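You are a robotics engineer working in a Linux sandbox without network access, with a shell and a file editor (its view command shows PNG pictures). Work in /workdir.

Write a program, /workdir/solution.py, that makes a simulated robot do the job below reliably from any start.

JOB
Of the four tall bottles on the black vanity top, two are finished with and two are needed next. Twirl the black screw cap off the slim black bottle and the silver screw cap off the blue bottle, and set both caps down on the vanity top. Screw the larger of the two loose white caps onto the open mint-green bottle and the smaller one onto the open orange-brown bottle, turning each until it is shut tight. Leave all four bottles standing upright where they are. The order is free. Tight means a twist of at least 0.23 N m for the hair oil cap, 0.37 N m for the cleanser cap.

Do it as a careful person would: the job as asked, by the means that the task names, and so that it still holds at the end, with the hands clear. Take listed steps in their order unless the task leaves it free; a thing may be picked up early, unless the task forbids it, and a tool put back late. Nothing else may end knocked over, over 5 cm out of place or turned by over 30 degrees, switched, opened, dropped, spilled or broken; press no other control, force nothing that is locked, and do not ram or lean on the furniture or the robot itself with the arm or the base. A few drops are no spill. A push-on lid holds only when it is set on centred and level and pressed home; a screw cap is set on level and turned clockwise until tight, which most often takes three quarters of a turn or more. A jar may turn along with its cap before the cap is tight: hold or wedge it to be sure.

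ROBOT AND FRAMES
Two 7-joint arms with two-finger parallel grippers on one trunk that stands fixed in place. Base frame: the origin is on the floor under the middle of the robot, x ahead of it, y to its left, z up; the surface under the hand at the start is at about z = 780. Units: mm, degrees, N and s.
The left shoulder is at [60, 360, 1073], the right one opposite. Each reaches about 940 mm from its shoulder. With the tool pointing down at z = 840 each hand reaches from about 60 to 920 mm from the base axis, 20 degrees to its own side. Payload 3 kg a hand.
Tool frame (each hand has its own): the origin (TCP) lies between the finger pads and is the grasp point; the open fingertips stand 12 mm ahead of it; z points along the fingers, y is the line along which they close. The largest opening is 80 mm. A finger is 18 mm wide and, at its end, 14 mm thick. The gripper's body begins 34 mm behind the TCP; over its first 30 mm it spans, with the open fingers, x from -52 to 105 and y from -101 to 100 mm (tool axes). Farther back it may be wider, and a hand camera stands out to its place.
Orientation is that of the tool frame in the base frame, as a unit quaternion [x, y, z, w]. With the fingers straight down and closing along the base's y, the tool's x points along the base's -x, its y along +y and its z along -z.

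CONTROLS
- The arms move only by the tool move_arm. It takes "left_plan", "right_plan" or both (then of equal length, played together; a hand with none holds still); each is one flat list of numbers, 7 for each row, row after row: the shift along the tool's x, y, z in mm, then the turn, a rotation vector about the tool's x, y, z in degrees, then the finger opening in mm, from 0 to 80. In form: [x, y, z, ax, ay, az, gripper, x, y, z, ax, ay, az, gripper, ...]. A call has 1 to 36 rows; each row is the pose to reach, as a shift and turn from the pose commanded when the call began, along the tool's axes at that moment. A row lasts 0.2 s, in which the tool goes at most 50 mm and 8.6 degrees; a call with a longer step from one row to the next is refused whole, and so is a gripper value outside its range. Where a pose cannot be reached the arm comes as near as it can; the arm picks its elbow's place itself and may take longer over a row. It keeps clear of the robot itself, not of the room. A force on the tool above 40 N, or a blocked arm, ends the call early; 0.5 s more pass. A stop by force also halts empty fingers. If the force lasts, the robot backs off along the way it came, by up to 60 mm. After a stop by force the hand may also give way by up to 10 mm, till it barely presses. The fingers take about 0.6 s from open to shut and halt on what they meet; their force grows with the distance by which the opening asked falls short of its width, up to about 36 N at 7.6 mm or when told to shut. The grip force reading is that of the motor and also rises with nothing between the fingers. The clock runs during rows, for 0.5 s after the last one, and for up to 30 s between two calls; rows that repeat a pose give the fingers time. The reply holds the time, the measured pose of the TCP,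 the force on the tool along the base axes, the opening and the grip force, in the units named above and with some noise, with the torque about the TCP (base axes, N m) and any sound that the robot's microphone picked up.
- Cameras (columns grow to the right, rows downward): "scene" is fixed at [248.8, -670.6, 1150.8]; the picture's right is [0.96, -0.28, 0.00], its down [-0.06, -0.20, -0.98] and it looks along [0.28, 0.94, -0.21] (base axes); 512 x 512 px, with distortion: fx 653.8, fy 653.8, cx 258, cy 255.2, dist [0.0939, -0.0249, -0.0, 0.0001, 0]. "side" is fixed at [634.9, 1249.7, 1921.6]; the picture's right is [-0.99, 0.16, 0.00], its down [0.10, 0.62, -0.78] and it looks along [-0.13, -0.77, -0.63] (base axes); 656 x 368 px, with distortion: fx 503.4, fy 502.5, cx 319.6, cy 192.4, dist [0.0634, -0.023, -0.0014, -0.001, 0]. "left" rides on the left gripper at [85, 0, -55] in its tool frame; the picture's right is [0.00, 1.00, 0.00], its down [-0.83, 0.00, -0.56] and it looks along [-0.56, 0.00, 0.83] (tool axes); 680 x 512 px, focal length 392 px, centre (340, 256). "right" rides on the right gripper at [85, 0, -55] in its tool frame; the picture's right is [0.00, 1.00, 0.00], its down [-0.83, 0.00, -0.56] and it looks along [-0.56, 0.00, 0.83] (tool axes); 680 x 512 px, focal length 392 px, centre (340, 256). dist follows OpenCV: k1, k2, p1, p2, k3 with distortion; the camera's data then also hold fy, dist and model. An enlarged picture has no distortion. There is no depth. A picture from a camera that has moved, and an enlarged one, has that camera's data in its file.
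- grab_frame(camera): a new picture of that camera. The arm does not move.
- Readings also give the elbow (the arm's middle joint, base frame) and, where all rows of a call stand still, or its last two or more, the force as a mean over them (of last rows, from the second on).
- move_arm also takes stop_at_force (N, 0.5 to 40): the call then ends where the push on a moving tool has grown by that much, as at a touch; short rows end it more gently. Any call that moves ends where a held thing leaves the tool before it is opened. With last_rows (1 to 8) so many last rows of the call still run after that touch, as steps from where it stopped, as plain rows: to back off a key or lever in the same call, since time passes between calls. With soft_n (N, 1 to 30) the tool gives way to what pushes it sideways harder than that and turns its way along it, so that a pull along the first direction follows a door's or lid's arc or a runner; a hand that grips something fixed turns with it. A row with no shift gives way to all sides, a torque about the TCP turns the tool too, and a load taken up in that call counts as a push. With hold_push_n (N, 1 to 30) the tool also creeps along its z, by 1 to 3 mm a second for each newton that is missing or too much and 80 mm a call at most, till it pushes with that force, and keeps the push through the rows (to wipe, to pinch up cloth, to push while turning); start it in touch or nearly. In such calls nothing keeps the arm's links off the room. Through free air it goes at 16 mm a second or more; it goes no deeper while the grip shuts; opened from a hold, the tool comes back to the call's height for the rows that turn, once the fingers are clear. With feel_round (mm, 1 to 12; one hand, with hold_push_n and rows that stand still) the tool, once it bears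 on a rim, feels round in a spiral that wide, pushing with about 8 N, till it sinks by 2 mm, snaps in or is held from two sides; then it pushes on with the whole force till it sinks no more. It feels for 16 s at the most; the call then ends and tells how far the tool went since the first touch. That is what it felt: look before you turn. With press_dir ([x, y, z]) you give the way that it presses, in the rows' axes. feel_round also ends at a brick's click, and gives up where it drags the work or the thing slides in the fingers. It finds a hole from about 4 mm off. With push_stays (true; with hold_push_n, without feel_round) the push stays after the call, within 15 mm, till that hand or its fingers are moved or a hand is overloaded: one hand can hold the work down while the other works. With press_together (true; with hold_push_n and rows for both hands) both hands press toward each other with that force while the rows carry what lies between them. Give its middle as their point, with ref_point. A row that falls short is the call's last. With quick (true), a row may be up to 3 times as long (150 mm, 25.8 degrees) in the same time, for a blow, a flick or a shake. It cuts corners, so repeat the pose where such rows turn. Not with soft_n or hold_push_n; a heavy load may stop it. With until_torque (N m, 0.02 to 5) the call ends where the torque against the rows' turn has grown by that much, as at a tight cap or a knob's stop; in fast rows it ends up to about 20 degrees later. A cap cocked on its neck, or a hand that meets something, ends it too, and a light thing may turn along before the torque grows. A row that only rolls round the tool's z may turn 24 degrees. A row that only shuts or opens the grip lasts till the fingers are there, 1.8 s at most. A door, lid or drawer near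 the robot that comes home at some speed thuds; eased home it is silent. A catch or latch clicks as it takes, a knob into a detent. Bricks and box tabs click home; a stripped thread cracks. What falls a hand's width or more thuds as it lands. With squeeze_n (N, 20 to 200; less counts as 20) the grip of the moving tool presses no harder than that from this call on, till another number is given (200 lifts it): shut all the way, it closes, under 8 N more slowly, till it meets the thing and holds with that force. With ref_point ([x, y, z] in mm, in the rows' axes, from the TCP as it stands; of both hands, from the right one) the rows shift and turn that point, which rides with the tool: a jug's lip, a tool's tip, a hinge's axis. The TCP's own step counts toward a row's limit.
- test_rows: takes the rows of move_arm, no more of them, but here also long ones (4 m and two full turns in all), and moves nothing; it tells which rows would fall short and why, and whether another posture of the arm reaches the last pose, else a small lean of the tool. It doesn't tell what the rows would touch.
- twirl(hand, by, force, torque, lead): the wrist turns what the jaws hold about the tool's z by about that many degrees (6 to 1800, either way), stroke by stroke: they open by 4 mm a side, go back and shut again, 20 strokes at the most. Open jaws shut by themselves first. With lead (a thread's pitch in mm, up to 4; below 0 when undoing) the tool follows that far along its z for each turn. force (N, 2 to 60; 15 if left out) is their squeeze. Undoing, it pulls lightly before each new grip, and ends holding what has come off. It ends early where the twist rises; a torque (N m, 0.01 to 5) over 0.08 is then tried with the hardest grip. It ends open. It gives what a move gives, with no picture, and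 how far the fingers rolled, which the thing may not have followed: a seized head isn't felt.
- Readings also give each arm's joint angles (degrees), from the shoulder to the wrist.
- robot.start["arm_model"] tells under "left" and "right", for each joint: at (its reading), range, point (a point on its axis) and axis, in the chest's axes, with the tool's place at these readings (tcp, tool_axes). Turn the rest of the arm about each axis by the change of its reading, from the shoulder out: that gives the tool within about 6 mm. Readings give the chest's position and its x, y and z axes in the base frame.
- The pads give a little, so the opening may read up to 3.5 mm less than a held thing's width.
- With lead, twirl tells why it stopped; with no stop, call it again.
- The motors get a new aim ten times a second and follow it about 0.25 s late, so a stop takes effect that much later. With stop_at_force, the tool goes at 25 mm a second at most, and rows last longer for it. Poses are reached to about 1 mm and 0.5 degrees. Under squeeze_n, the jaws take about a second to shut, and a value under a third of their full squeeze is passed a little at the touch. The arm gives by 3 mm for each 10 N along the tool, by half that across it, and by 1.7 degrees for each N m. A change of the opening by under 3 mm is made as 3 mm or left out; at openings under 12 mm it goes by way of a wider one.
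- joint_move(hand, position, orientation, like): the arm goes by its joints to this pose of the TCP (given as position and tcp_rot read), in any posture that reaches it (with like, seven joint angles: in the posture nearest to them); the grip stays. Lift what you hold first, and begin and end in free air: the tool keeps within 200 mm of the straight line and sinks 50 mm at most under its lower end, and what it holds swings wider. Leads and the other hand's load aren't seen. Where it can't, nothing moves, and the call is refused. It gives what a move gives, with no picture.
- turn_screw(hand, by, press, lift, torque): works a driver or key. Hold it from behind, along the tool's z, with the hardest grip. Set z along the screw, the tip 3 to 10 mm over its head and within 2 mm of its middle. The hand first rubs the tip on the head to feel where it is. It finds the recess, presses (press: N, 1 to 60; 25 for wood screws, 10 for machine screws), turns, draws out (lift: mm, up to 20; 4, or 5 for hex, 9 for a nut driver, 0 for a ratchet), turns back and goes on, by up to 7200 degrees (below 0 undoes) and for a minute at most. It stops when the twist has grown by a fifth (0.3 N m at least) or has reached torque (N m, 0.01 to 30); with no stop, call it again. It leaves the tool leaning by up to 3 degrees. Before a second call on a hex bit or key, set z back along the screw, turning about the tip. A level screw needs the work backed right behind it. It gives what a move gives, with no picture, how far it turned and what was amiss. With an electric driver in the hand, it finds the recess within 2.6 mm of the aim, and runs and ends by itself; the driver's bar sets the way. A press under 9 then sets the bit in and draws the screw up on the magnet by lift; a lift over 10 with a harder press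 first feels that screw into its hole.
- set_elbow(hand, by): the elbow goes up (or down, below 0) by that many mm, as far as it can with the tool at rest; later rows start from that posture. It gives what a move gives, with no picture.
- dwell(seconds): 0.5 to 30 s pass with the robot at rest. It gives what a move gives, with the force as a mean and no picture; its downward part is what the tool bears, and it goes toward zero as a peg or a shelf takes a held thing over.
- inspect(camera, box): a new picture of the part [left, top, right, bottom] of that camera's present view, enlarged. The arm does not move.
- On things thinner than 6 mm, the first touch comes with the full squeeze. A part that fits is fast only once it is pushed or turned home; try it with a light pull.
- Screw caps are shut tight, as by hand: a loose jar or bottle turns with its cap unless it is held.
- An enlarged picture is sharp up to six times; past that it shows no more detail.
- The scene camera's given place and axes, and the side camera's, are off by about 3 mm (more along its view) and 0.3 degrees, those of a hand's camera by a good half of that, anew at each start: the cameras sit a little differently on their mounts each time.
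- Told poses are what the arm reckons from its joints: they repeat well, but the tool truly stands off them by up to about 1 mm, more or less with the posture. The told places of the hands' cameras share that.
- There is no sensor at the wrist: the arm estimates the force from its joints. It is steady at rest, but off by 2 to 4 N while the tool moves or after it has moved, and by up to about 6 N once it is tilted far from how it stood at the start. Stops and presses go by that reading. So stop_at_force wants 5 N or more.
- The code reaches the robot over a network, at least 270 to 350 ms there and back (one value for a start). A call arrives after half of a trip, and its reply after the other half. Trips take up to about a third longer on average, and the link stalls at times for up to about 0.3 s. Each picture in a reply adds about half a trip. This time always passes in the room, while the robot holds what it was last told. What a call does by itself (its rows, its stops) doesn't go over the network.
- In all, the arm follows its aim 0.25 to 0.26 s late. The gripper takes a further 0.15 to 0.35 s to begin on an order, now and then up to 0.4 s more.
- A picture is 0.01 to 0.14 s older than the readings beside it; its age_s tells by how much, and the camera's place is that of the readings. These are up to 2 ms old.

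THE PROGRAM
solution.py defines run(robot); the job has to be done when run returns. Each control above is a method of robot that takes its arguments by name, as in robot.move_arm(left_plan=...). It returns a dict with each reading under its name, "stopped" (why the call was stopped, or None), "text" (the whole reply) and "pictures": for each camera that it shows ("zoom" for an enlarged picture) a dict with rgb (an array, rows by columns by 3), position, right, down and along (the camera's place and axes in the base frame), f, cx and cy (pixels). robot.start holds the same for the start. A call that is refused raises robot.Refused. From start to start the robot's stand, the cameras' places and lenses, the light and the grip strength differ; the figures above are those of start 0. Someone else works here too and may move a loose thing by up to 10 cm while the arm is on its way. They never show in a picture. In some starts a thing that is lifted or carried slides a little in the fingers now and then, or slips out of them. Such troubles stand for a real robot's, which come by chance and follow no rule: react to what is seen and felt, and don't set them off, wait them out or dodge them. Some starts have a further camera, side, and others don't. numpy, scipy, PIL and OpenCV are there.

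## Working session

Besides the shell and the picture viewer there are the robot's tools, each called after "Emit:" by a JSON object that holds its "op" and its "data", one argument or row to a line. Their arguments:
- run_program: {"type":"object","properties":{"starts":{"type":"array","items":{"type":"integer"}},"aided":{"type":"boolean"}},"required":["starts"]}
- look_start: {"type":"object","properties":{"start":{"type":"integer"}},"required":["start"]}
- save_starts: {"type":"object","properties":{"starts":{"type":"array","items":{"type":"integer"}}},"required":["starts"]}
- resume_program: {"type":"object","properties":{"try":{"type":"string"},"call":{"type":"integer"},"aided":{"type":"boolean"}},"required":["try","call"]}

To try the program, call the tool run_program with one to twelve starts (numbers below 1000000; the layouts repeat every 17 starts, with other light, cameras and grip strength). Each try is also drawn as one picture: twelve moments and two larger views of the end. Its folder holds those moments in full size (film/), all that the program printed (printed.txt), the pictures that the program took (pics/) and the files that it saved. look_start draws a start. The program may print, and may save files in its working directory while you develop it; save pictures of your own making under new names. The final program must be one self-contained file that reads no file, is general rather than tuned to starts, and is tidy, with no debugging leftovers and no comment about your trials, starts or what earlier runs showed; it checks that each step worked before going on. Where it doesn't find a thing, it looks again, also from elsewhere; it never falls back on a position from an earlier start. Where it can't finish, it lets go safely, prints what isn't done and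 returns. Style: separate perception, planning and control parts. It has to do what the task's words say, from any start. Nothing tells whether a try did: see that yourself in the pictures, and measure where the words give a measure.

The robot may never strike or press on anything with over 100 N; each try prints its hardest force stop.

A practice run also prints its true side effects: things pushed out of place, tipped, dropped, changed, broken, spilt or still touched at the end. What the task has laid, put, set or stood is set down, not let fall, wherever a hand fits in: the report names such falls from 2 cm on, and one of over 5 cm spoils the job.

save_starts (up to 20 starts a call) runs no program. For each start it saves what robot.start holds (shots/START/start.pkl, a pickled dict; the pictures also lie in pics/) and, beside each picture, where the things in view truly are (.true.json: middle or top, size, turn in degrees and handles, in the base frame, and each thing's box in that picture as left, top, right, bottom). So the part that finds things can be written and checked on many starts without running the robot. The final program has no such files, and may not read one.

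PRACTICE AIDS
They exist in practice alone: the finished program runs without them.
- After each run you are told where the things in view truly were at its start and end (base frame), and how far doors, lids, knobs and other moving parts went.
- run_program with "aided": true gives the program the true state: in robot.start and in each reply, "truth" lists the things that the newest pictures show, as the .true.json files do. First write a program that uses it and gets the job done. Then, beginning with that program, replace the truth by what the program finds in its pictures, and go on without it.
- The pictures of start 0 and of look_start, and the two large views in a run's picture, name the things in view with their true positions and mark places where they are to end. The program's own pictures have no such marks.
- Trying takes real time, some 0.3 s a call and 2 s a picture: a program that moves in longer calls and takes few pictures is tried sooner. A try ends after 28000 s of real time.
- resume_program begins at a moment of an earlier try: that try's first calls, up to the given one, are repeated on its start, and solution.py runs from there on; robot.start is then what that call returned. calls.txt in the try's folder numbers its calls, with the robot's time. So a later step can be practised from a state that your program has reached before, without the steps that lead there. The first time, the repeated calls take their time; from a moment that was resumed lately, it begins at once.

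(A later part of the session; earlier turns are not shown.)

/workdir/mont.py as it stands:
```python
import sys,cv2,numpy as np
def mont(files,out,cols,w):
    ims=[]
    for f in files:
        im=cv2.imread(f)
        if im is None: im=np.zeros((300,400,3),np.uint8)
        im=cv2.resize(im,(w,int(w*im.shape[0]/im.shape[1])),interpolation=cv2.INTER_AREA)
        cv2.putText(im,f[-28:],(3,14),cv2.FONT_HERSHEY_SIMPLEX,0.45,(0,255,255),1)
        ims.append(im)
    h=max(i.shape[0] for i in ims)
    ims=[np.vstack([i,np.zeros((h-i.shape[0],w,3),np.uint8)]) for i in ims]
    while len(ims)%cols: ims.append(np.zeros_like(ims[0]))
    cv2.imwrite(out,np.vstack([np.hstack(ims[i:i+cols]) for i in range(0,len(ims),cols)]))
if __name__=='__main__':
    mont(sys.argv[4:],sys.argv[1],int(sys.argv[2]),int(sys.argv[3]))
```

Emit:
{"op": "run_program", "data": {
  "starts": [542513,87067,431402],
  "aided": true
}}

```text
start 542513: the program ran to its end; ended at 587 s after 282 calls; force stops 0; side effects: none; picture: runs/031_start542513/film.png
truly, at the start (base frame, mm): styling gel bottle middle [552.0, 285.0, 861.0], turned -85.0 degrees; toner bottle middle [564.0, 155.0, 851.0], turned -85.0 degrees; cleanser bottle middle [576.0, 26.0, 863.0], turned -85.0 degrees; hair oil bottle middle [588.0, -103.0, 856.0], turned -85.0 degrees; styling gel cap middle [552.0, 285.0, 932.0], turned -85.0 degrees; powder brush middle [778.0, 478.0, 1232.0], turned -85.0 degrees; buffing brush middle [751.0, 507.0, 1224.0], turned -85.0 degrees; toner cap middle [564.0, 155.0, 914.0], turned -85.0 degrees; brush holder middle [787.0, 513.0, 1183.0], turned -85.0 degrees; liner brush middle [748.0, 545.0, 1223.0], turned -85.0 degrees; blush brush middle [801.0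, 501.0, 1228.0], turned -85.0 degrees; eyeshadow brush middle [772.0, 550.0, 1238.0], turned -85.0 degrees; trinket box lid middle [789.0, 500.0, 1029.0], turned to -0.0 degrees (shut 0.0, open 95.0); brow pencil cap middle [776.0, 541.0, 1063.0], turned -85.0 degrees; contour brush middle [824.0, 511.0, 1236.0], turned -85.0 degrees; brow brush middle [796.0, 550.0, 1224.0], turned -85.0 degrees
truly, at the end (base frame, mm): styling gel bottle middle [552.0, 285.0, 861.0], turned -85.0 degrees; toner bottle middle [565.0, 154.0, 851.0], turned -85.0 degrees; cleanser bottle middle [575.0, 26.0, 863.0], turned -88.0 degrees; hair oil bottle middle [588.0, -103.0, 856.0], turned -85.0 degrees; hair oil cap middle [588.0, -103.0, 924.0], turned 164.0 degrees; dahlia hair clip middle [754.0, -517.0, 1074.0], turned -128.0 degrees; buffing brush middle [751.0, 507.0, 1224.0], turned -85.0 degrees; lily hair clip middle [735.0, -548.0, 1193.0], turned -128.0 degrees; lily hair clip middle [805.0, -460.0, 1095.0], turned -128.0 degrees; mini claw clip middle [791.0, -484.0, 1177.0], turned -128.0 degrees; rose hair clip middle [831.0, -419.0, 1163.0], turned -128.0 degrees; claw clip jaw middle [714.0, -580.0, 1139.0], turned to -0.0 degrees (shut 0.0, open 38.0); powder brush middle [778.0, 478.0, 1232.0], turned -85.0 degrees; claw clip middle [704.0, -584.0, 1120.0], turned -128.0 degrees; claw clip middle [747.0, -526.0, 1241.0], turned -128.0 degrees; liner brush middle [748.0, 545.0, 1223.0], turned -85.0 degrees
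truly, parts that move: trinket box lid turns from 0 (shut) to 95 (open) degrees: -0 at the start, -0 to -0 on the way, -0 at the end; claw clip jaw turns from 0 (shut) to 38 (open) degrees: -0 at the start, -0 to -0 on the way, -0 at the end; claw clip jaw turns from 0 (shut) to 38 (open) degrees: -0 at the start, -0 to -0 on the way, -0 at the end; claw clip jaw turns from 0 (shut) to 38 (open) degrees: -0 at the start, -0 to -0 on the way, -0 at the end; mirror power key slides from 0 (shut) to 2 (open) mm: -0 at the start, -0 to -0 on the way, -0 at the end; mirror dimmer key slides from 0 (shut) to 2 (open) mm: -0 at the start, -0 to -0 on the way, -0 at the end; mirror colour key slides from 0 (shut) to 2 (open) mm: -0 at the start, -0 to -0 on the way, -0 at the end; end vanity drawer slides from 0 (shut) to 281 (open) mm: 0 at the start, 0 to 0 on the way, 0 at the end
The large white cap bore a twist of 0.52 N m.
The small white cap bore a twist of 0.33 N m.
Done: two bottles uncapped, two shut tight.

start 87067: the program ran to its end; ended at 527 s after 223 calls; force stops 0; side effects: none; picture: runs/031_start87067/film.png
truly, at the start (base frame, mm): styling gel bottle middle [639.0, 124.0, 861.0], turned -92.0 degrees; toner bottle middle [635.0, -6.0, 851.0], turned -92.0 degrees; cleanser bottle middle [632.0, -136.0, 863.0], turned -92.0 degrees; hair oil bottle middle [629.0, -266.0, 856.0], turned -92.0 degrees; styling gel cap middle [639.0, 124.0, 932.0], turned -92.0 degrees; toner cap middle [635.0, -6.0, 914.0], turned -92.0 degrees; hair oil cap middle [539.0, -264.0, 793.0], turned -92.0 degrees; cleanser cap middle [542.0, -134.0, 799.0], turned -92.0 degrees; buffing brush middle [863.0, 322.0, 1224.0], turned -92.0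 degrees; powder brush middle [886.0, 290.0, 1232.0], turned -91.0 degrees; liner brush middle [864.0, 359.0, 1223.0], turned -92.0 degrees; brush holder middle [899.0, 323.0, 1183.0], turned -92.0 degrees; glass plate middle [671.0, -77.0, 782.0], turned -90.0 degrees; trinket box lid middle [899.0, 309.0, 1029.0], turned to -0.0 degrees (shut 0.0, open 95.0); brow pencil cap middle [891.0, 352.0, 1063.0], turned -92.0 degrees; blush brush middle [911.0, 310.0, 1228.0], turned -92.0 degrees
truly, at the end (base frame, mm): styling gel bottle middle [640.0, 125.0, 861.0], turned -91.0 degrees; toner bottle middle [635.0, -6.0, 851.0], turned -91.0 degrees; cleanser bottle middle [633.0, -136.0, 863.0], turned -91.0 degrees; hair oil bottle middle [629.0, -267.0, 856.0], turned -91.0 degrees; hair oil cap middle [629.0, -267.0, 924.0], turned 153.0 degrees; cleanser cap middle [633.0, -136.0, 937.0], turned 160.0 degrees; buffing brush middle [863.0, 322.0, 1224.0], turned -92.0 degrees; liner brush middle [864.0, 359.0, 1223.0], turned -92.0 degrees; brow pencil cap middle [891.0, 352.0, 1063.0], turned -92.0 degrees; brush holder middle [899.0, 323.0, 1183.0], turned -92.0 degrees; black perfume bottle middle [862.0, 489.0, 1177.0], turned -92.0 degrees; styling gel cap middle [552.0, 126.0, 797.0], turned -122.0 degrees; eyeshadow brush middle [888.0, 361.0, 1238.0], turned -92.0 degrees; eye pencil cap middle [876.0, 469.0, 1073.0], turned -92.0 degrees; powder brush middle [886.0, 290.0, 1232.0], turned -91.0 degrees; trinket box lid middle [899.0, 309.0, 1029.0], turned to -0.0 degrees (shut 0.0, open 95.0)
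truly, parts that move: trinket box lid turns from 0 (shut) to 95 (open) degrees: -0 at the start, -0 to -0 on the way, -0 at the end; claw clip jaw turns from 0 (shut) to 38 (open) degrees: -0 at the start, -0 to -0 on the way, -0 at the end; mirror power key slides from 0 (shut) to 2 (open) mm: -0 at the start, -0 to -0 on the way, -0 at the end; mirror dimmer key slides from 0 (shut) to 2 (open) mm: -0 at the start, -0 to -0 on the way, -0 at the end; mirror colour key slides from 0 (shut) to 2 (open) mm: -0 at the start, -0 to -0 on the way, -0 at the end; wide vanity drawer slides from 0 (shut) to 281 (open) mm: 24 at the start, 24 to 24 on the way, 24 at the end; contour palette lid turns from 0 (shut) to 130 (open) degrees: -0 at the start, -0 to -0 on the way, -0 at the end; end vanity drawer slides from 0 (shut) to 281 (open) mm: 0 at the start, 0 to 0 on the way, 0 at the end
The large white cap bore a twist of 0.55 N m.
The small white cap bore a twist of 0.46 N m.
Done: two bottles uncapped, two shut tight.

start 431402: the program ran to its end; ended at 594 s after 258 calls; force stops 4, the hardest at 84 N; side effects: none; picture: runs/031_start431402/film.png
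truly, at the start (base frame, mm): styling gel bottle middle [639.0, 124.0, 861.0], turned -92.0 degrees; toner bottle middle [635.0, -6.0, 851.0], turned -92.0 degrees; cleanser bottle middle [632.0, -136.0, 863.0], turned -92.0 degrees; hair oil bottle middle [629.0, -266.0, 856.0], turned -92.0 degrees; styling gel cap middle [639.0, 124.0, 932.0], turned -92.0 degrees; toner cap middle [635.0, -6.0, 914.0], turned -92.0 degrees; trinket box lid middle [899.0, 309.0, 1029.0], turned to -0.0 degrees (shut 0.0, open 95.0); serum cap middle [863.0, 289.0, 906.0], turned -92.0 degrees; rose hair clip middle [833.0, -608.0, 1163.0], turned -135.0 degrees; brow pencil cap middle [891.0, 352.0, 1063.0], turned -92.0 degrees; buffing brush middle [863.0, 322.0, 1224.0], turned -92.0 degrees; trinket box middle [899.0, 309.0, 996.0], turned -92.0 degrees; lily hair clip middle [802.0, -645.0, 1095.0], turned -135.0 degrees; dahlia hair clip middle [745.0, -696.0, 1074.0], turned -135.0 degrees; mini claw clip middle [785.0, -667.0, 1177.0], turned -135.0 degrees; liner brush middle [864.0, 359.0, 1223.0], turned -92.0 degrees
truly, at the end (base frame, mm): styling gel bottle middle [639.0, 125.0, 861.0], turned -91.0 degrees; toner bottle middle [635.0, -6.0, 851.0], turned -91.0 degrees; cleanser bottle middle [632.0, -136.0, 863.0], turned -93.0 degrees; hair oil bottle middle [629.0, -266.0, 856.0], turned -92.0 degrees; cleanser cap middle [632.0, -136.0, 937.0], turned 159.0 degrees; hair oil cap middle [539.0, -264.0, 793.0], turned -92.0 degrees; buffing brush middle [863.0, 322.0, 1224.0], turned -92.0 degrees; liner brush middle [864.0, 359.0, 1223.0], turned -92.0 degrees; brow pencil cap middle [891.0, 352.0, 1063.0], turned -92.0 degrees; styling gel cap middle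 [546.0, 126.0, 797.0], turned -121.0 degrees; brush holder middle [899.0, 323.0, 1183.0], turned -92.0 degrees; black perfume bottle middle [862.0, 489.0, 1177.0], turned -92.0 degrees; eyeshadow brush middle [888.0, 361.0, 1238.0], turned -92.0 degrees; powder brush middle [886.0, 290.0, 1232.0], turned -91.0 degrees; eye pencil cap middle [876.0, 469.0, 1073.0], turned -92.0 degrees; trinket box lid middle [899.0, 309.0, 1029.0], turned to -0.0 degrees (shut 0.0, open 95.0)
truly, parts that move: trinket box lid turns from 0 (shut) to 95 (open) degrees: -0 at the start, -0 to -0 on the way, -0 at the end; claw clip jaw turns from 0 (shut) to 38 (open) degrees: -0 at the start, -0 to -0 on the way, -0 at the end; mirror power key slides from 0 (shut) to 2 (open) mm: -0 at the start, -0 to -0 on the way, -0 at the end; mirror dimmer key slides from 0 (shut) to 2 (open) mm: -0 at the start, -0 to -0 on the way, -0 at the end; mirror colour key slides from 0 (shut) to 2 (open) mm: -0 at the start, -0 to -0 on the way, -0 at the end; wide vanity drawer slides from 0 (shut) to 281 (open) mm: 24 at the start, 24 to 24 on the way, 24 at the end; contour palette lid turns from 0 (shut) to 130 (open) degrees: -0 at the start, -0 to -0 on the way, -0 at the end; end vanity drawer slides from 0 (shut) to 281 (open) mm: 0 at the start, 0 to 0 on the way, 0 at the end
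The large white cap bore a twist of 0.53 N m.
Looking again: there is no room to take the small white cap.
Looking again: the right arm was stopped: stopped in row 10 (right hand): the force on the tool passed its limit at 81 N (the readings are from after the stop); the commanded pose is now the measured one.
Looking again: there is no room to take the small white cap.
Looking again: the right arm was stopped: stopped in row 10 (right hand): the force on the tool passed its limit at 84 N (the readings are from after the stop); the commanded pose is now the measured one.
Looking again: the right arm was stopped: stopped in row 10 (right hand): the force on the tool passed its limit at 84 N (the readings are from after the stop); the commanded pose is now the measured one.
Looking again: the right arm was stopped: stopped in row 10 (right hand): the force on the tool passed its limit at 83 N (the readings are from after the stop); the commanded pose is now the measured one.
Not done: the orange bottle is not shut tight.
```

```bash
cd /workdir && cat dev/pD.py; python3 mont.py v/a.png 2 680 runs/030_start431402/pics/003_left.png runs/030_start431402/pics/004_right.png runs/030_start431402/pics/052_left.png runs/030_start431402/pics/053_right.png
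```

```text
# practice-only logging
import json, time
np.set_printoptions(precision=2, suppress=True, linewidth=250)
_NM = {BLACK: 'styling gel', BLUE: 'toner', GREEN: 'cleanser', ORANGE: 'hair oil'}
_NAME = {**{b: n + ' bottle' for b, n in _NM.items()}, **{b.cap: n + ' cap' for b, n in _NM.items()}}
_W = {}; _F = {'log': open('log.txt', 'w'), 'lab': open('labels.jsonl', 'w'), 'n': 0, 'carry': set()}
def log(*a):
    print('  ', *[round(float(x), 2) if isinstance(x, (float, np.floating)) else x for x in a], file=_F['log'], flush=True)
def truth_of(t):
    w = _W.get(_NAME[t]); return w and (w['centre'], w['tilt'])
def error_of(t, p):
    w = _W.get(_NAME[t]); return None if w is None or p is None else (p - w['centre'])[:2]
def truth_in_hand(view, cap):
    w = _W.get(_NAME[cap]); return w and ((np.array(w['centre']) - view.tcp) @ view.axes, w['tilt'])
def log_call(arm, control, arguments, reply):
    import sys
    _F['n'] += 1
    names = []; f = sys._getframe(1)
    while f and len(names) < 8: names.append(f.f_code.co_name); f = f.f_back
    where = [n for n in names if n not in ('call', 'play', 'move', 'go', 'look', '<listcomp>')][:2]
    truth = [t for t in reply.get('truth', []) if t['name'] in _NAME.values()]
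    if control == 'grab_frame':
        for t in truth:
            o = _W.get(t['name'])
            if o and np.linalg.norm(np.subtract(o['centre'], t['centre'])) > 3 and ('bottle' in t['name'] or max(o['centre'][2], t['centre'][2]) < 805):
                print('MOVED', _F['n'], t['name'], o['centre'], t['centre'], t['tilt']); log('MOVED', t['name'], o['centre'], t['centre'], t['tilt'])
            _W[t['name']] = t
        _F['lab'].write(json.dumps({'cam': arm.side, 'tag': where[0], 'n': _F['n'], 'truth': list(_W.values()), 'mount': arm.mount.tolist(),
            'pose': {h: [arm.readings[h + '_position'], arm.readings[h + '_tcp_rot'], arm.readings[h + '_opening']] for h in HANDS}}) + '\n'); _F['lab'].flush()
        print('#', _F['n'], where, 'look', arm.side, file=_F['log']); return
    print('#', _F['n'], where, control, arm.side, {k: v for k, v in arguments.items() if 'plan' not in k and k != 'hand'}, reply.get('stopped') or '', arm.place.round(1), 'o', arm.opening, arm.reading('grasp_force'),
          'F', arm.reading('ft_force').round(0), 'Tz', arm.reading('wrist_torque')[2], 'q', arm.reading('joint angles')[3:].round(), 't', reply.get('clock'), file=_F['log'], flush=True)
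    if control == 'twirl' or 'feel_round' in arguments:
        log(' | '.join(l for l in reply['text'].split('\n') if not l.startswith(('left_', 'right_', 'chest', 'clock', 'left j', 'right j'))))
```

View /workdir/v/a.png

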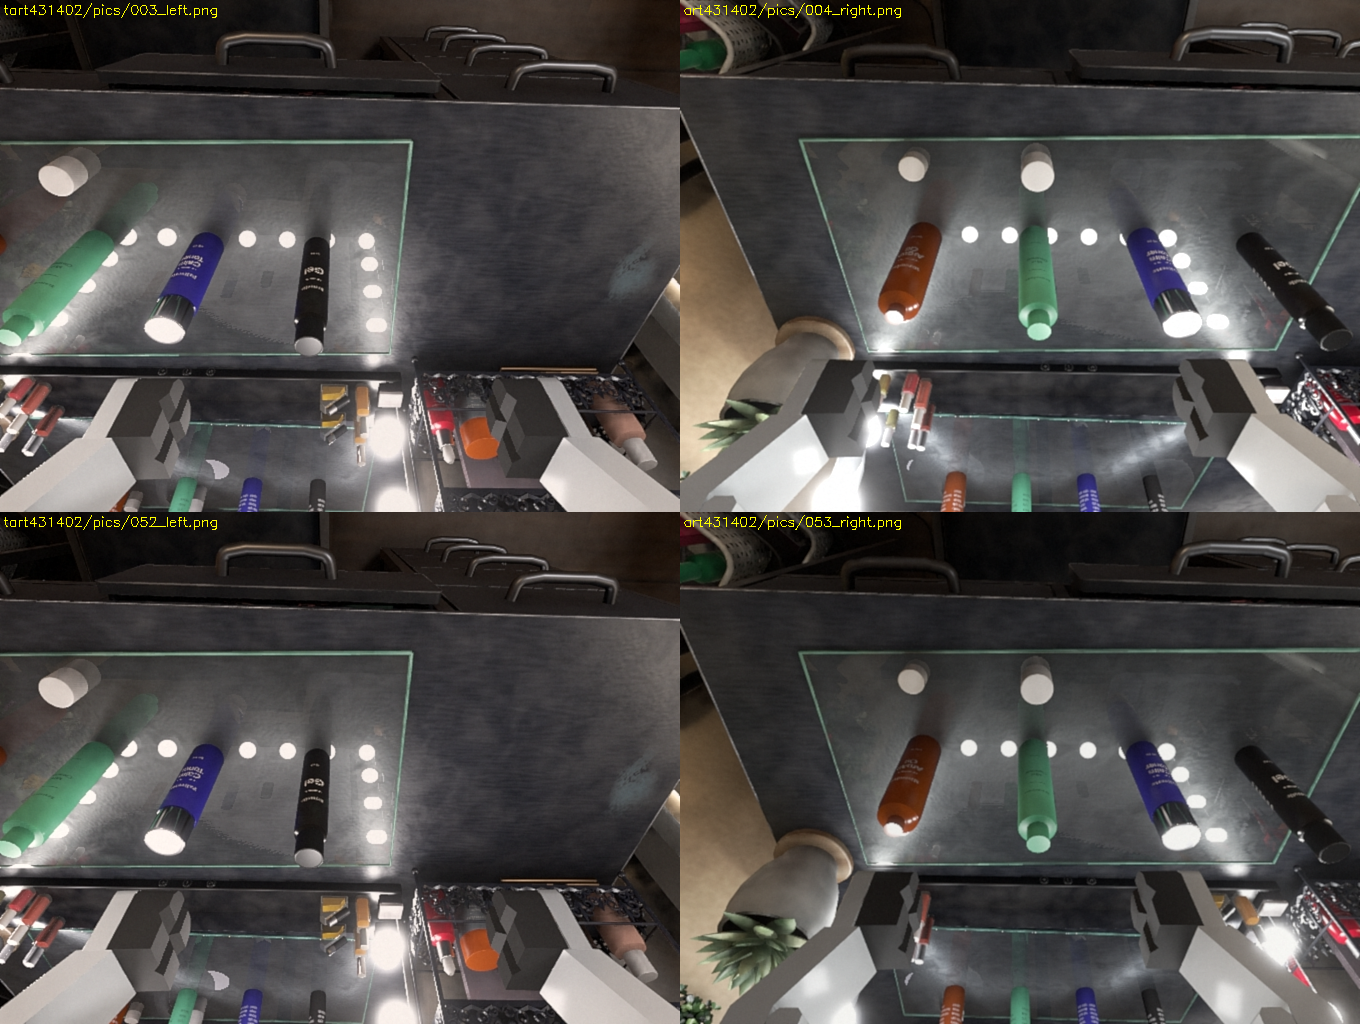

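```bash
cd /workdir && grep -vE "twist_after|roll" runs/031_start431402/log.txt | cut -c1-260 | awk 'NR<40 || /stopped|read|cap|survey/' | head -150
```

```text
# 1 ['survey', 'recover'] move_arm left {}  [ 470.   150.3 1129.4] o 80.0 0.1 F [-1.  1.  0.] Tz -0.04 q [129.   3.  69.  24.] t 1.5
# 2 ['survey', 'recover'] move_arm right {}  [ 469.6 -150.1 1130.3] o 80.0 0.0 F [ 0. -4.  1.] Tz 0.04 q [128.   6.  69.  22.] t 4.0
# 3 ['survey', 'recover'] look left
# 4 ['survey', 'recover'] look right
   global black bottle [634.03 123.28 785.  ] 0.65
   bottle black bottle [-4.97 -0.72]
   global blue bottle [632.65  -3.72 785.  ] 0.63
   bottle blue bottle [-2.35  2.28]
   global green bottle [ 630.8 -132.4  785. ] 0.85
   bottle green bottle [-1.2  3.6]
   global orange bottle [ 627.13 -261.76  785.  ] 0.8
   bottle orange bottle [-1.87  4.24]
   global large white cap [ 530.55 -256.    799.  ] 0.66
   cap large white cap [ -11.45 -122.  ]
   global small white cap [ 799.58 -339.93  793.1 ] 0.54
   cap small white cap [260.58 -75.93]
# 5 ['stand_by', 'calibrate'] move_arm right {}  [ 479.6 -453.1 1129.3] o 80.0 0.2 F [ 1. -1. -0.] Tz -0.22 q [134.  -2.  69. -10.] t 10.9
# 6 ['calibrate', 'take_roles'] move_arm left {}  [ 631.3 -132.5 1091.9] o 80.0 0.1 F [0. 1. 1.] Tz -0.05 q [ 50. -11.  86.  44.] t 13.8
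# 7 ['calibrate', 'take_roles'] look left
# 8 ['calibrate', 'take_roles'] move_arm left {}  [631.2 -78.  980.3] o 80.0 0.1 F [1. 1. 0.] Tz 0.04 q [ 80. -10.  64.  42.] t 16.0
# 9 ['calibrate', 'take_roles'] look left
# 10 ['calibrate', 'take_roles'] move_arm left {}  [ 630.3 -186.2  980.8] o 80.0 0.0 F [ 1.  2. -1.] Tz -0.08 q [ 43. -12.  80.  46.] t 18.1
# 11 ['calibrate', 'take_roles'] look left
# 12 ['calibrate', 'take_roles'] move_arm left {}  [ 631.  -133.4  981.1] o 80.0 0.0 F [1. 0. 0.] Tz -0.02 q [ 66. -21.  72. -41.] t 21.9
# 13 ['calibrate', 'take_roles'] look left
# 14 ['calibrate', 'take_roles'] move_arm left {}  [ 630.9 -131.7  980.8] o 80.0 0.0 F [-0.  0.  1.] Tz -0.06 q [  66.  -33.   74. -126.] t 25.6
# 15 ['calibrate', 'take_roles'] look left
# 16 ['calibrate', 'take_roles'] move_arm left {}  [ 599.6 -133.2 1058.6] o 80.0 0.1 F [ 1.  1. -0.] Tz -0.03 q [ 69. -18.  77. -36.] t 29.6
# 17 ['calibrate', 'take_roles'] move_arm left {}  [ 570.7 -130.  1129.2] o 80.0 0.1 F [ 1.  1. -1.] Tz 0.04 q [68. -9. 83. 48.] t 32.8
   calibrate left [ 3.01  1.04  2.44 -0.07  0.17 -0.01] 0.74 [0.35 0.33]
# 18 ['stand_by', 'calibrate'] move_arm left {}  [ 520.6  320.1 1129.6] o 80.0 0.0 F [1. 1. 0.] Tz -0.14 q [128.  -0.  68.   5.] t 36.7
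# 19 ['calibrate', 'take_roles'] move_arm right {}  [ 632.4 -134.7 1092.8] o 80.0 0.1 F [-1. -0.  2.] Tz -0.11 q [101.  -3.  68.  24.] t 39.7
# 20 ['calibrate', 'take_roles'] look right
# 21 ['calibrate', 'take_roles'] move_arm right {}  [632.8 -80.9 981.3] o 80.0 0.1 F [-1. -2.  1.] Tz 0.0 q [105.  -6.  55.  31.] t 41.8
# 22 ['calibrate', 'take_roles'] look right
# 23 ['calibrate', 'take_roles'] move_arm right {}  [ 631.9 -190.7  980.6] o 80.0 0.1 F [ 0. -1.  1.] Tz 0.01 q [114.  -3.  52.  20.] t 43.9
# 24 ['calibrate', 'take_roles'] look right
# 25 ['calibrate', 'take_roles'] move_arm right {}  [ 632.6 -136.1  981.1] o 80.0 0.1 F [-1. -2.  2.] Tz -0.15 q [110.  -9.  54. -62.] t 47.9
# 26 ['calibrate', 'take_roles'] look right
   cap large white cap [-0.48  0.53]
   cap large white cap [-0.36 -0.1 ]
   cap large white cap [ 0.11 -0.09]
   cap large white cap [ 0.82 -0.06]
   in_hand large white cap [-0.1   0.14  9.93 -1.61] 0.81 [-0.1   0.14  9.93 -1.61] 0.81 (array([-0.08,  0.88, 12.6 ]), 1)
   in_hand large white cap [-0.26 -0.09 10.45 -0.56] 0.72 [-0.26 -0.09 10.45 -0.56] 0.72 (array([-0.11,  0.31, 11.8 ]), 1)
# 64 ['feel', 'seat'] move_arm right {'stop_at_force': 6.0} stopped in row 10 (right hand): the force on the tool changed by as much as was asked; the commanded pose now lies on the row's line, as far along as the tool got [ 632.6 -135.8  951.3] o 32.2 39.0 F 
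   seat large white cap 0.23 [-0.24 -0.   25.8 ] 15.5 [-0.2 -2.5  1.3]
# 81 ['feel', 'leave_cap'] move_arm right {'stop_at_force': 6.0}  [ 632.5 -135.9  969.2] o 42.8 0.1 F [ 0. -2.  0.] Tz -0.1 q [ 110.  -14.   53. -101.] t 185.9
   SETBACK there is no room to take the small white cap
# 97 ['survey', 'recover'] move_arm left {}  [ 470.4  151.  1130.1] o 80.0 0.1 F [1. 2. 0.] Tz -0.1 q [128.   4.  69.  23.] t 219.7
# 98 ['survey', 'recover'] move_arm right {}  [ 469.7 -150.  1129.9] o 50.8 0.1 F [ 0. -3.  0.] Tz 0.08 q [128.   7.  70.  21.] t 221.7
# 99 ['survey', 'recover'] look left
# 100 ['survey', 'recover'] look right
   is_capped black bottle True 0.45 -0.17
   is_capped blue bottle True 0.76 -0.03
   is_capped green bottle True 0.83 0.04
   is_capped orange bottle False 0.56 0.16
   cap small white cap [328.91 -86.6 ]
# 106 ['reach_for', '<genexpr>'] move_arm right {} stopped in row 10 (right hand): the force on the tool passed its limit at 81 N (the readings are from after the stop); the commanded pose is now the measured one [ 808.5 -345.4 1040.3] o 50.8 0.2 F [-1. -2.  1
   SETBACK the right arm was stopped: stopped in row 10 (right hand): the force on the tool passed its limit at 81 N (the readings are from after the stop); the commanded pose is now the measured one
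# 111 ['survey', 'recover'] move_arm left {}  [ 469.6  151.1 1129.8] o 80.0 0.0 F [1. 1. 1.] Tz -0.02 q [129.   4.  69.  23.] t 255.9
# 112 ['survey', 'recover'] move_arm right {}  [ 471.  -151.8 1130.8] o 50.8 0.1 F [ 0. -2.  1.] Tz -0.23 q [128.   7.  69.  21.] t 258.6
# 113 ['survey', 'recover'] look left
# 114 ['survey', 'recover'] look right
   is_capped black bottle True 0.46 -0.16
   is_capped blue bottle True 0.78 -0.04
   is_capped green bottle True 0.82 0.04
   is_capped orange bottle False 0.59 0.17
   cap small white cap [327.52 -82.54]
# 137 ['twirl', 'unscrew'] twirl left {'by': -1080, 'force': 40, 'lead': -3.0, 'torque': 1.0} it has come off its thread and is still held [639.5 125.  952.6] o 25.2 39.3 F [ 1.  0. -1.] Tz -0.05 q [109.   3.  50.  99.] t 325.3
# 148 ['feel', 'set_down'] move_arm left {'stop_at_force': 6.0} stopped in row 10 (left hand): the force on the tool changed by as much as was asked; the commanded pose now lies on the row's line, as far along as the tool got [546.2 126.  808.5] o 25.2 38.7 F 
   set_down black cap [546.2 126.  808.5] [546.56 126.14 808.  ] ([639.0, 124.0, 933.0], 0)
   cap black cap [ 0.09 -0.26]
# 171 ['twirl', 'unscrew'] twirl left {'by': -1080, 'force': 40, 'lead': -3.0, 'torque': 1.0} it has come off its thread and is still held [635.6  -4.9 937.1] o 34.0 39.1 F [1. 1. 1.] Tz -0.16 q [ 95.   7.  54. 118.] t 410.0
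# 182 ['feel', 'set_down'] move_arm left {'stop_at_force': 6.0} stopped in row 11 (left hand): the force on the tool changed by as much as was asked; the commanded pose now lies on the row's line, as far along as the tool got [544.5  -4.  813.3] o 34.0 39.6 F 
   set_down silver cap [544.5  -4.  813.3] [544.28  -3.88 813.  ] ([635.0, -6.0, 914.0], 0)
   cap silver cap [-0.58 -0.44]
# 191 ['survey', 'recover'] move_arm left {}  [ 470.2  149.1 1128.9] o 59.2 0.0 F [1. 2. 0.] Tz -0.06 q [128.   1.  69.  26.] t 452.1
# 192 ['survey', 'recover'] move_arm right {}  [ 470.7 -150.  1129.8] o 80.0 0.0 F [-0. -4.  0.] Tz -0.05 q [128.   6.  69.  22.] t 454.2
# 193 ['survey', 'recover'] look left
# 194 ['survey', 'recover'] look right
   is_capped black bottle False 0.5 0.07
   is_capped blue bottle False 0.72 0.08
   is_capped green bottle True 0.85 0.05
   is_capped orange bottle False 0.54 0.14
   cap black cap [-0.96 -0.1 ]
   cap silver cap [-1.22 -0.29]
   cap small white cap [263.27 -76.49]
   SETBACK there is no room to take the small white cap
# 202 ['survey', 'recover'] move_arm left {}  [ 469.5  149.9 1131.1] o 59.2 0.0 F [1. 1. 0.] Tz -0.04 q [128.   1.  69.  26.] t 475.2
# 203 ['survey', 'recover'] move_arm right {}  [ 470.4 -150.2 1130.9] o 51.0 0.0 F [ 2. -2. -0.] Tz -0.15 q [128.   6.  70.  22.] t 477.2
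# 204 ['survey', 'recover'] look left
# 205 ['survey', 'recover'] look right
   is_capped black bottle False 0.45 0.06
   is_capped blue bottle False 0.73 0.08
   is_capped green bottle True 0.83 0.02
   is_capped orange bottle False 0.55 0.15
   cap black cap [-1.18 -0.  ]
   cap silver cap [-0.99  0.15]
   cap small white cap [326.8  -81.93]
# 211 ['reach_for', '<genexpr>'] move_arm right {} stopped in row 10 (right hand): the force on the tool passed its limit at 84 N (the readings are from after the stop); the commanded pose is now the measured one [ 808.4 -343.2 1039.5] o 51.0 0.0 F [-4. -2.  2
   SETBACK the right arm was stopped: stopped in row 10 (right hand): the force on the tool passed its limit at 84 N (the readings are from after the stop); the commanded pose is now the measured one
# 216 ['survey', 'recover'] move_arm left {}  [ 469.4  150.  1130. ] o 59.2 0.1 F [1. 1. 1.] Tz -0.01 q [129.   2.  69.  26.] t 509.1
# 217 ['survey', 'recover'] move_arm right {}  [ 470.7 -150.2 1131.4] o 51.0 0.1 F [-0. -1.  1.] Tz 0.09 q [128.   6.  69.  22.] t 511.1
# 218 ['survey', 'recover'] look left
# 219 ['survey', 'recover'] look right
   is_capped black bottle False 0.47 0.04
   is_capped blue bottle False 0.72 0.09
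   is_capped green bottle True 0.83 0.03
   is_capped orange bottle False 0.55 0.16
   cap black cap [-0.85 -0.17]
   cap silver cap [-0.76 -0.04]
   cap small white cap [326.95 -81.82]
# 220 ['survey', 'recover'] move_arm left {}  [ 469.8  150.4 1130. ] o 59.2 0.2 F [1. 0. 1.] Tz -0.05 q [129.   1.  69.  26.] t 513.5
# 221 ['survey', 'recover'] move_arm right {}  [ 470.  -149.6 1130. ] o 51.0 0.1 F [-1. -2. -0.] Tz 0.05 q [128.   6.  69.  22.] t 514.5
# 222 ['survey', 'recover'] look left
# 223 ['survey', 'recover'] look right
   is_capped black bottle False 0.5 0.07
   is_capped blue bottle False 0.74 0.08
   is_capped green bottle True 0.86 0.04
   is_capped orange bottle False 0.52 0.14
   cap black cap [-1.19 -0.2 ]
   cap silver cap [-0.84  0.12]
   cap small white cap [328.98 -86.43]
# 229 ['reach_for', '<genexpr>'] move_arm right {} stopped in row 10 (right hand): the force on the tool passed its limit at 84 N (the readings are from after the stop); the commanded pose is now the measured one [ 808.7 -345.4 1040.4] o 51.0 0.1 F [-3. -1.  2
   SETBACK the right arm was stopped: stopped in row 10 (right hand): the force on the tool passed its limit at 84 N (the readings are from after the stop); the commanded pose is now the measured one
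# 234 ['survey', 'recover'] move_arm left {}  [ 469.7  149.5 1129.5] o 59.2 0.0 F [ 0.  1. -1.] Tz -0.07 q [128.   2.  69.  26.] t 546.9
# 235 ['survey', 'recover'] move_arm right {}  [ 469.4 -150.  1128.7] o 51.0 0.1 F [ 1. -3.  0.] Tz -0.01 q [128.   6.  69.  22.] t 549.0
# 236 ['survey', 'recover'] look left
# 237 ['survey', 'recover'] look right
   is_capped black bottle False 0.45 0.08
   is_capped blue bottle False 0.7 0.1
   is_capped green bottle True 0.83 0.03
   is_capped orange bottle False 0.54 0.15
   cap black cap [-1.06 -0.09]
   cap silver cap [-1.14 -0.21]
   cap small white cap [328.63 -86.22]
# 243 ['reach_for', '<genexpr>'] move_arm right {} stopped in row 10 (right hand): the force on the tool passed its limit at 83 N (the readings are from after the stop); the commanded pose is now the measured one [ 808.8 -345.1 1038.8] o 51.0 0.0 F [ 1. -2.  2
   SETBACK the right arm was stopped: stopped in row 10 (right hand): the force on the tool passed its limit at 83 N (the readings are from after the stop); the commanded pose is now the measured one
# 249 ['survey', 'recover'] move_arm left {}  [ 469.5  150.3 1129.3] o 59.2 0.2 F [0. 2. 2.] Tz -0.16 q [128.   2.  69.  26.] t 582.1
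# 250 ['survey', 'recover'] move_arm right {}  [ 469.8 -150.1 1129.9] o 51.0 0.0 F [-1. -2. -0.] Tz -0.05 q [128.   6.  69.  22.] t 584.1
# 251 ['survey', 'recover'] look left
# 252 ['survey', 'recover'] look right
   is_capped black bottle False 0.46 0.06
   is_capped blue bottle False 0.71 0.07
   is_capped green bottle True 0.85 0.02
   is_capped orange bottle False 0.54 0.14
   cap black cap [-0.99  0.  ]
   cap silver cap [-0.2   0.27]
   cap small white cap [328.42 -85.54]
```

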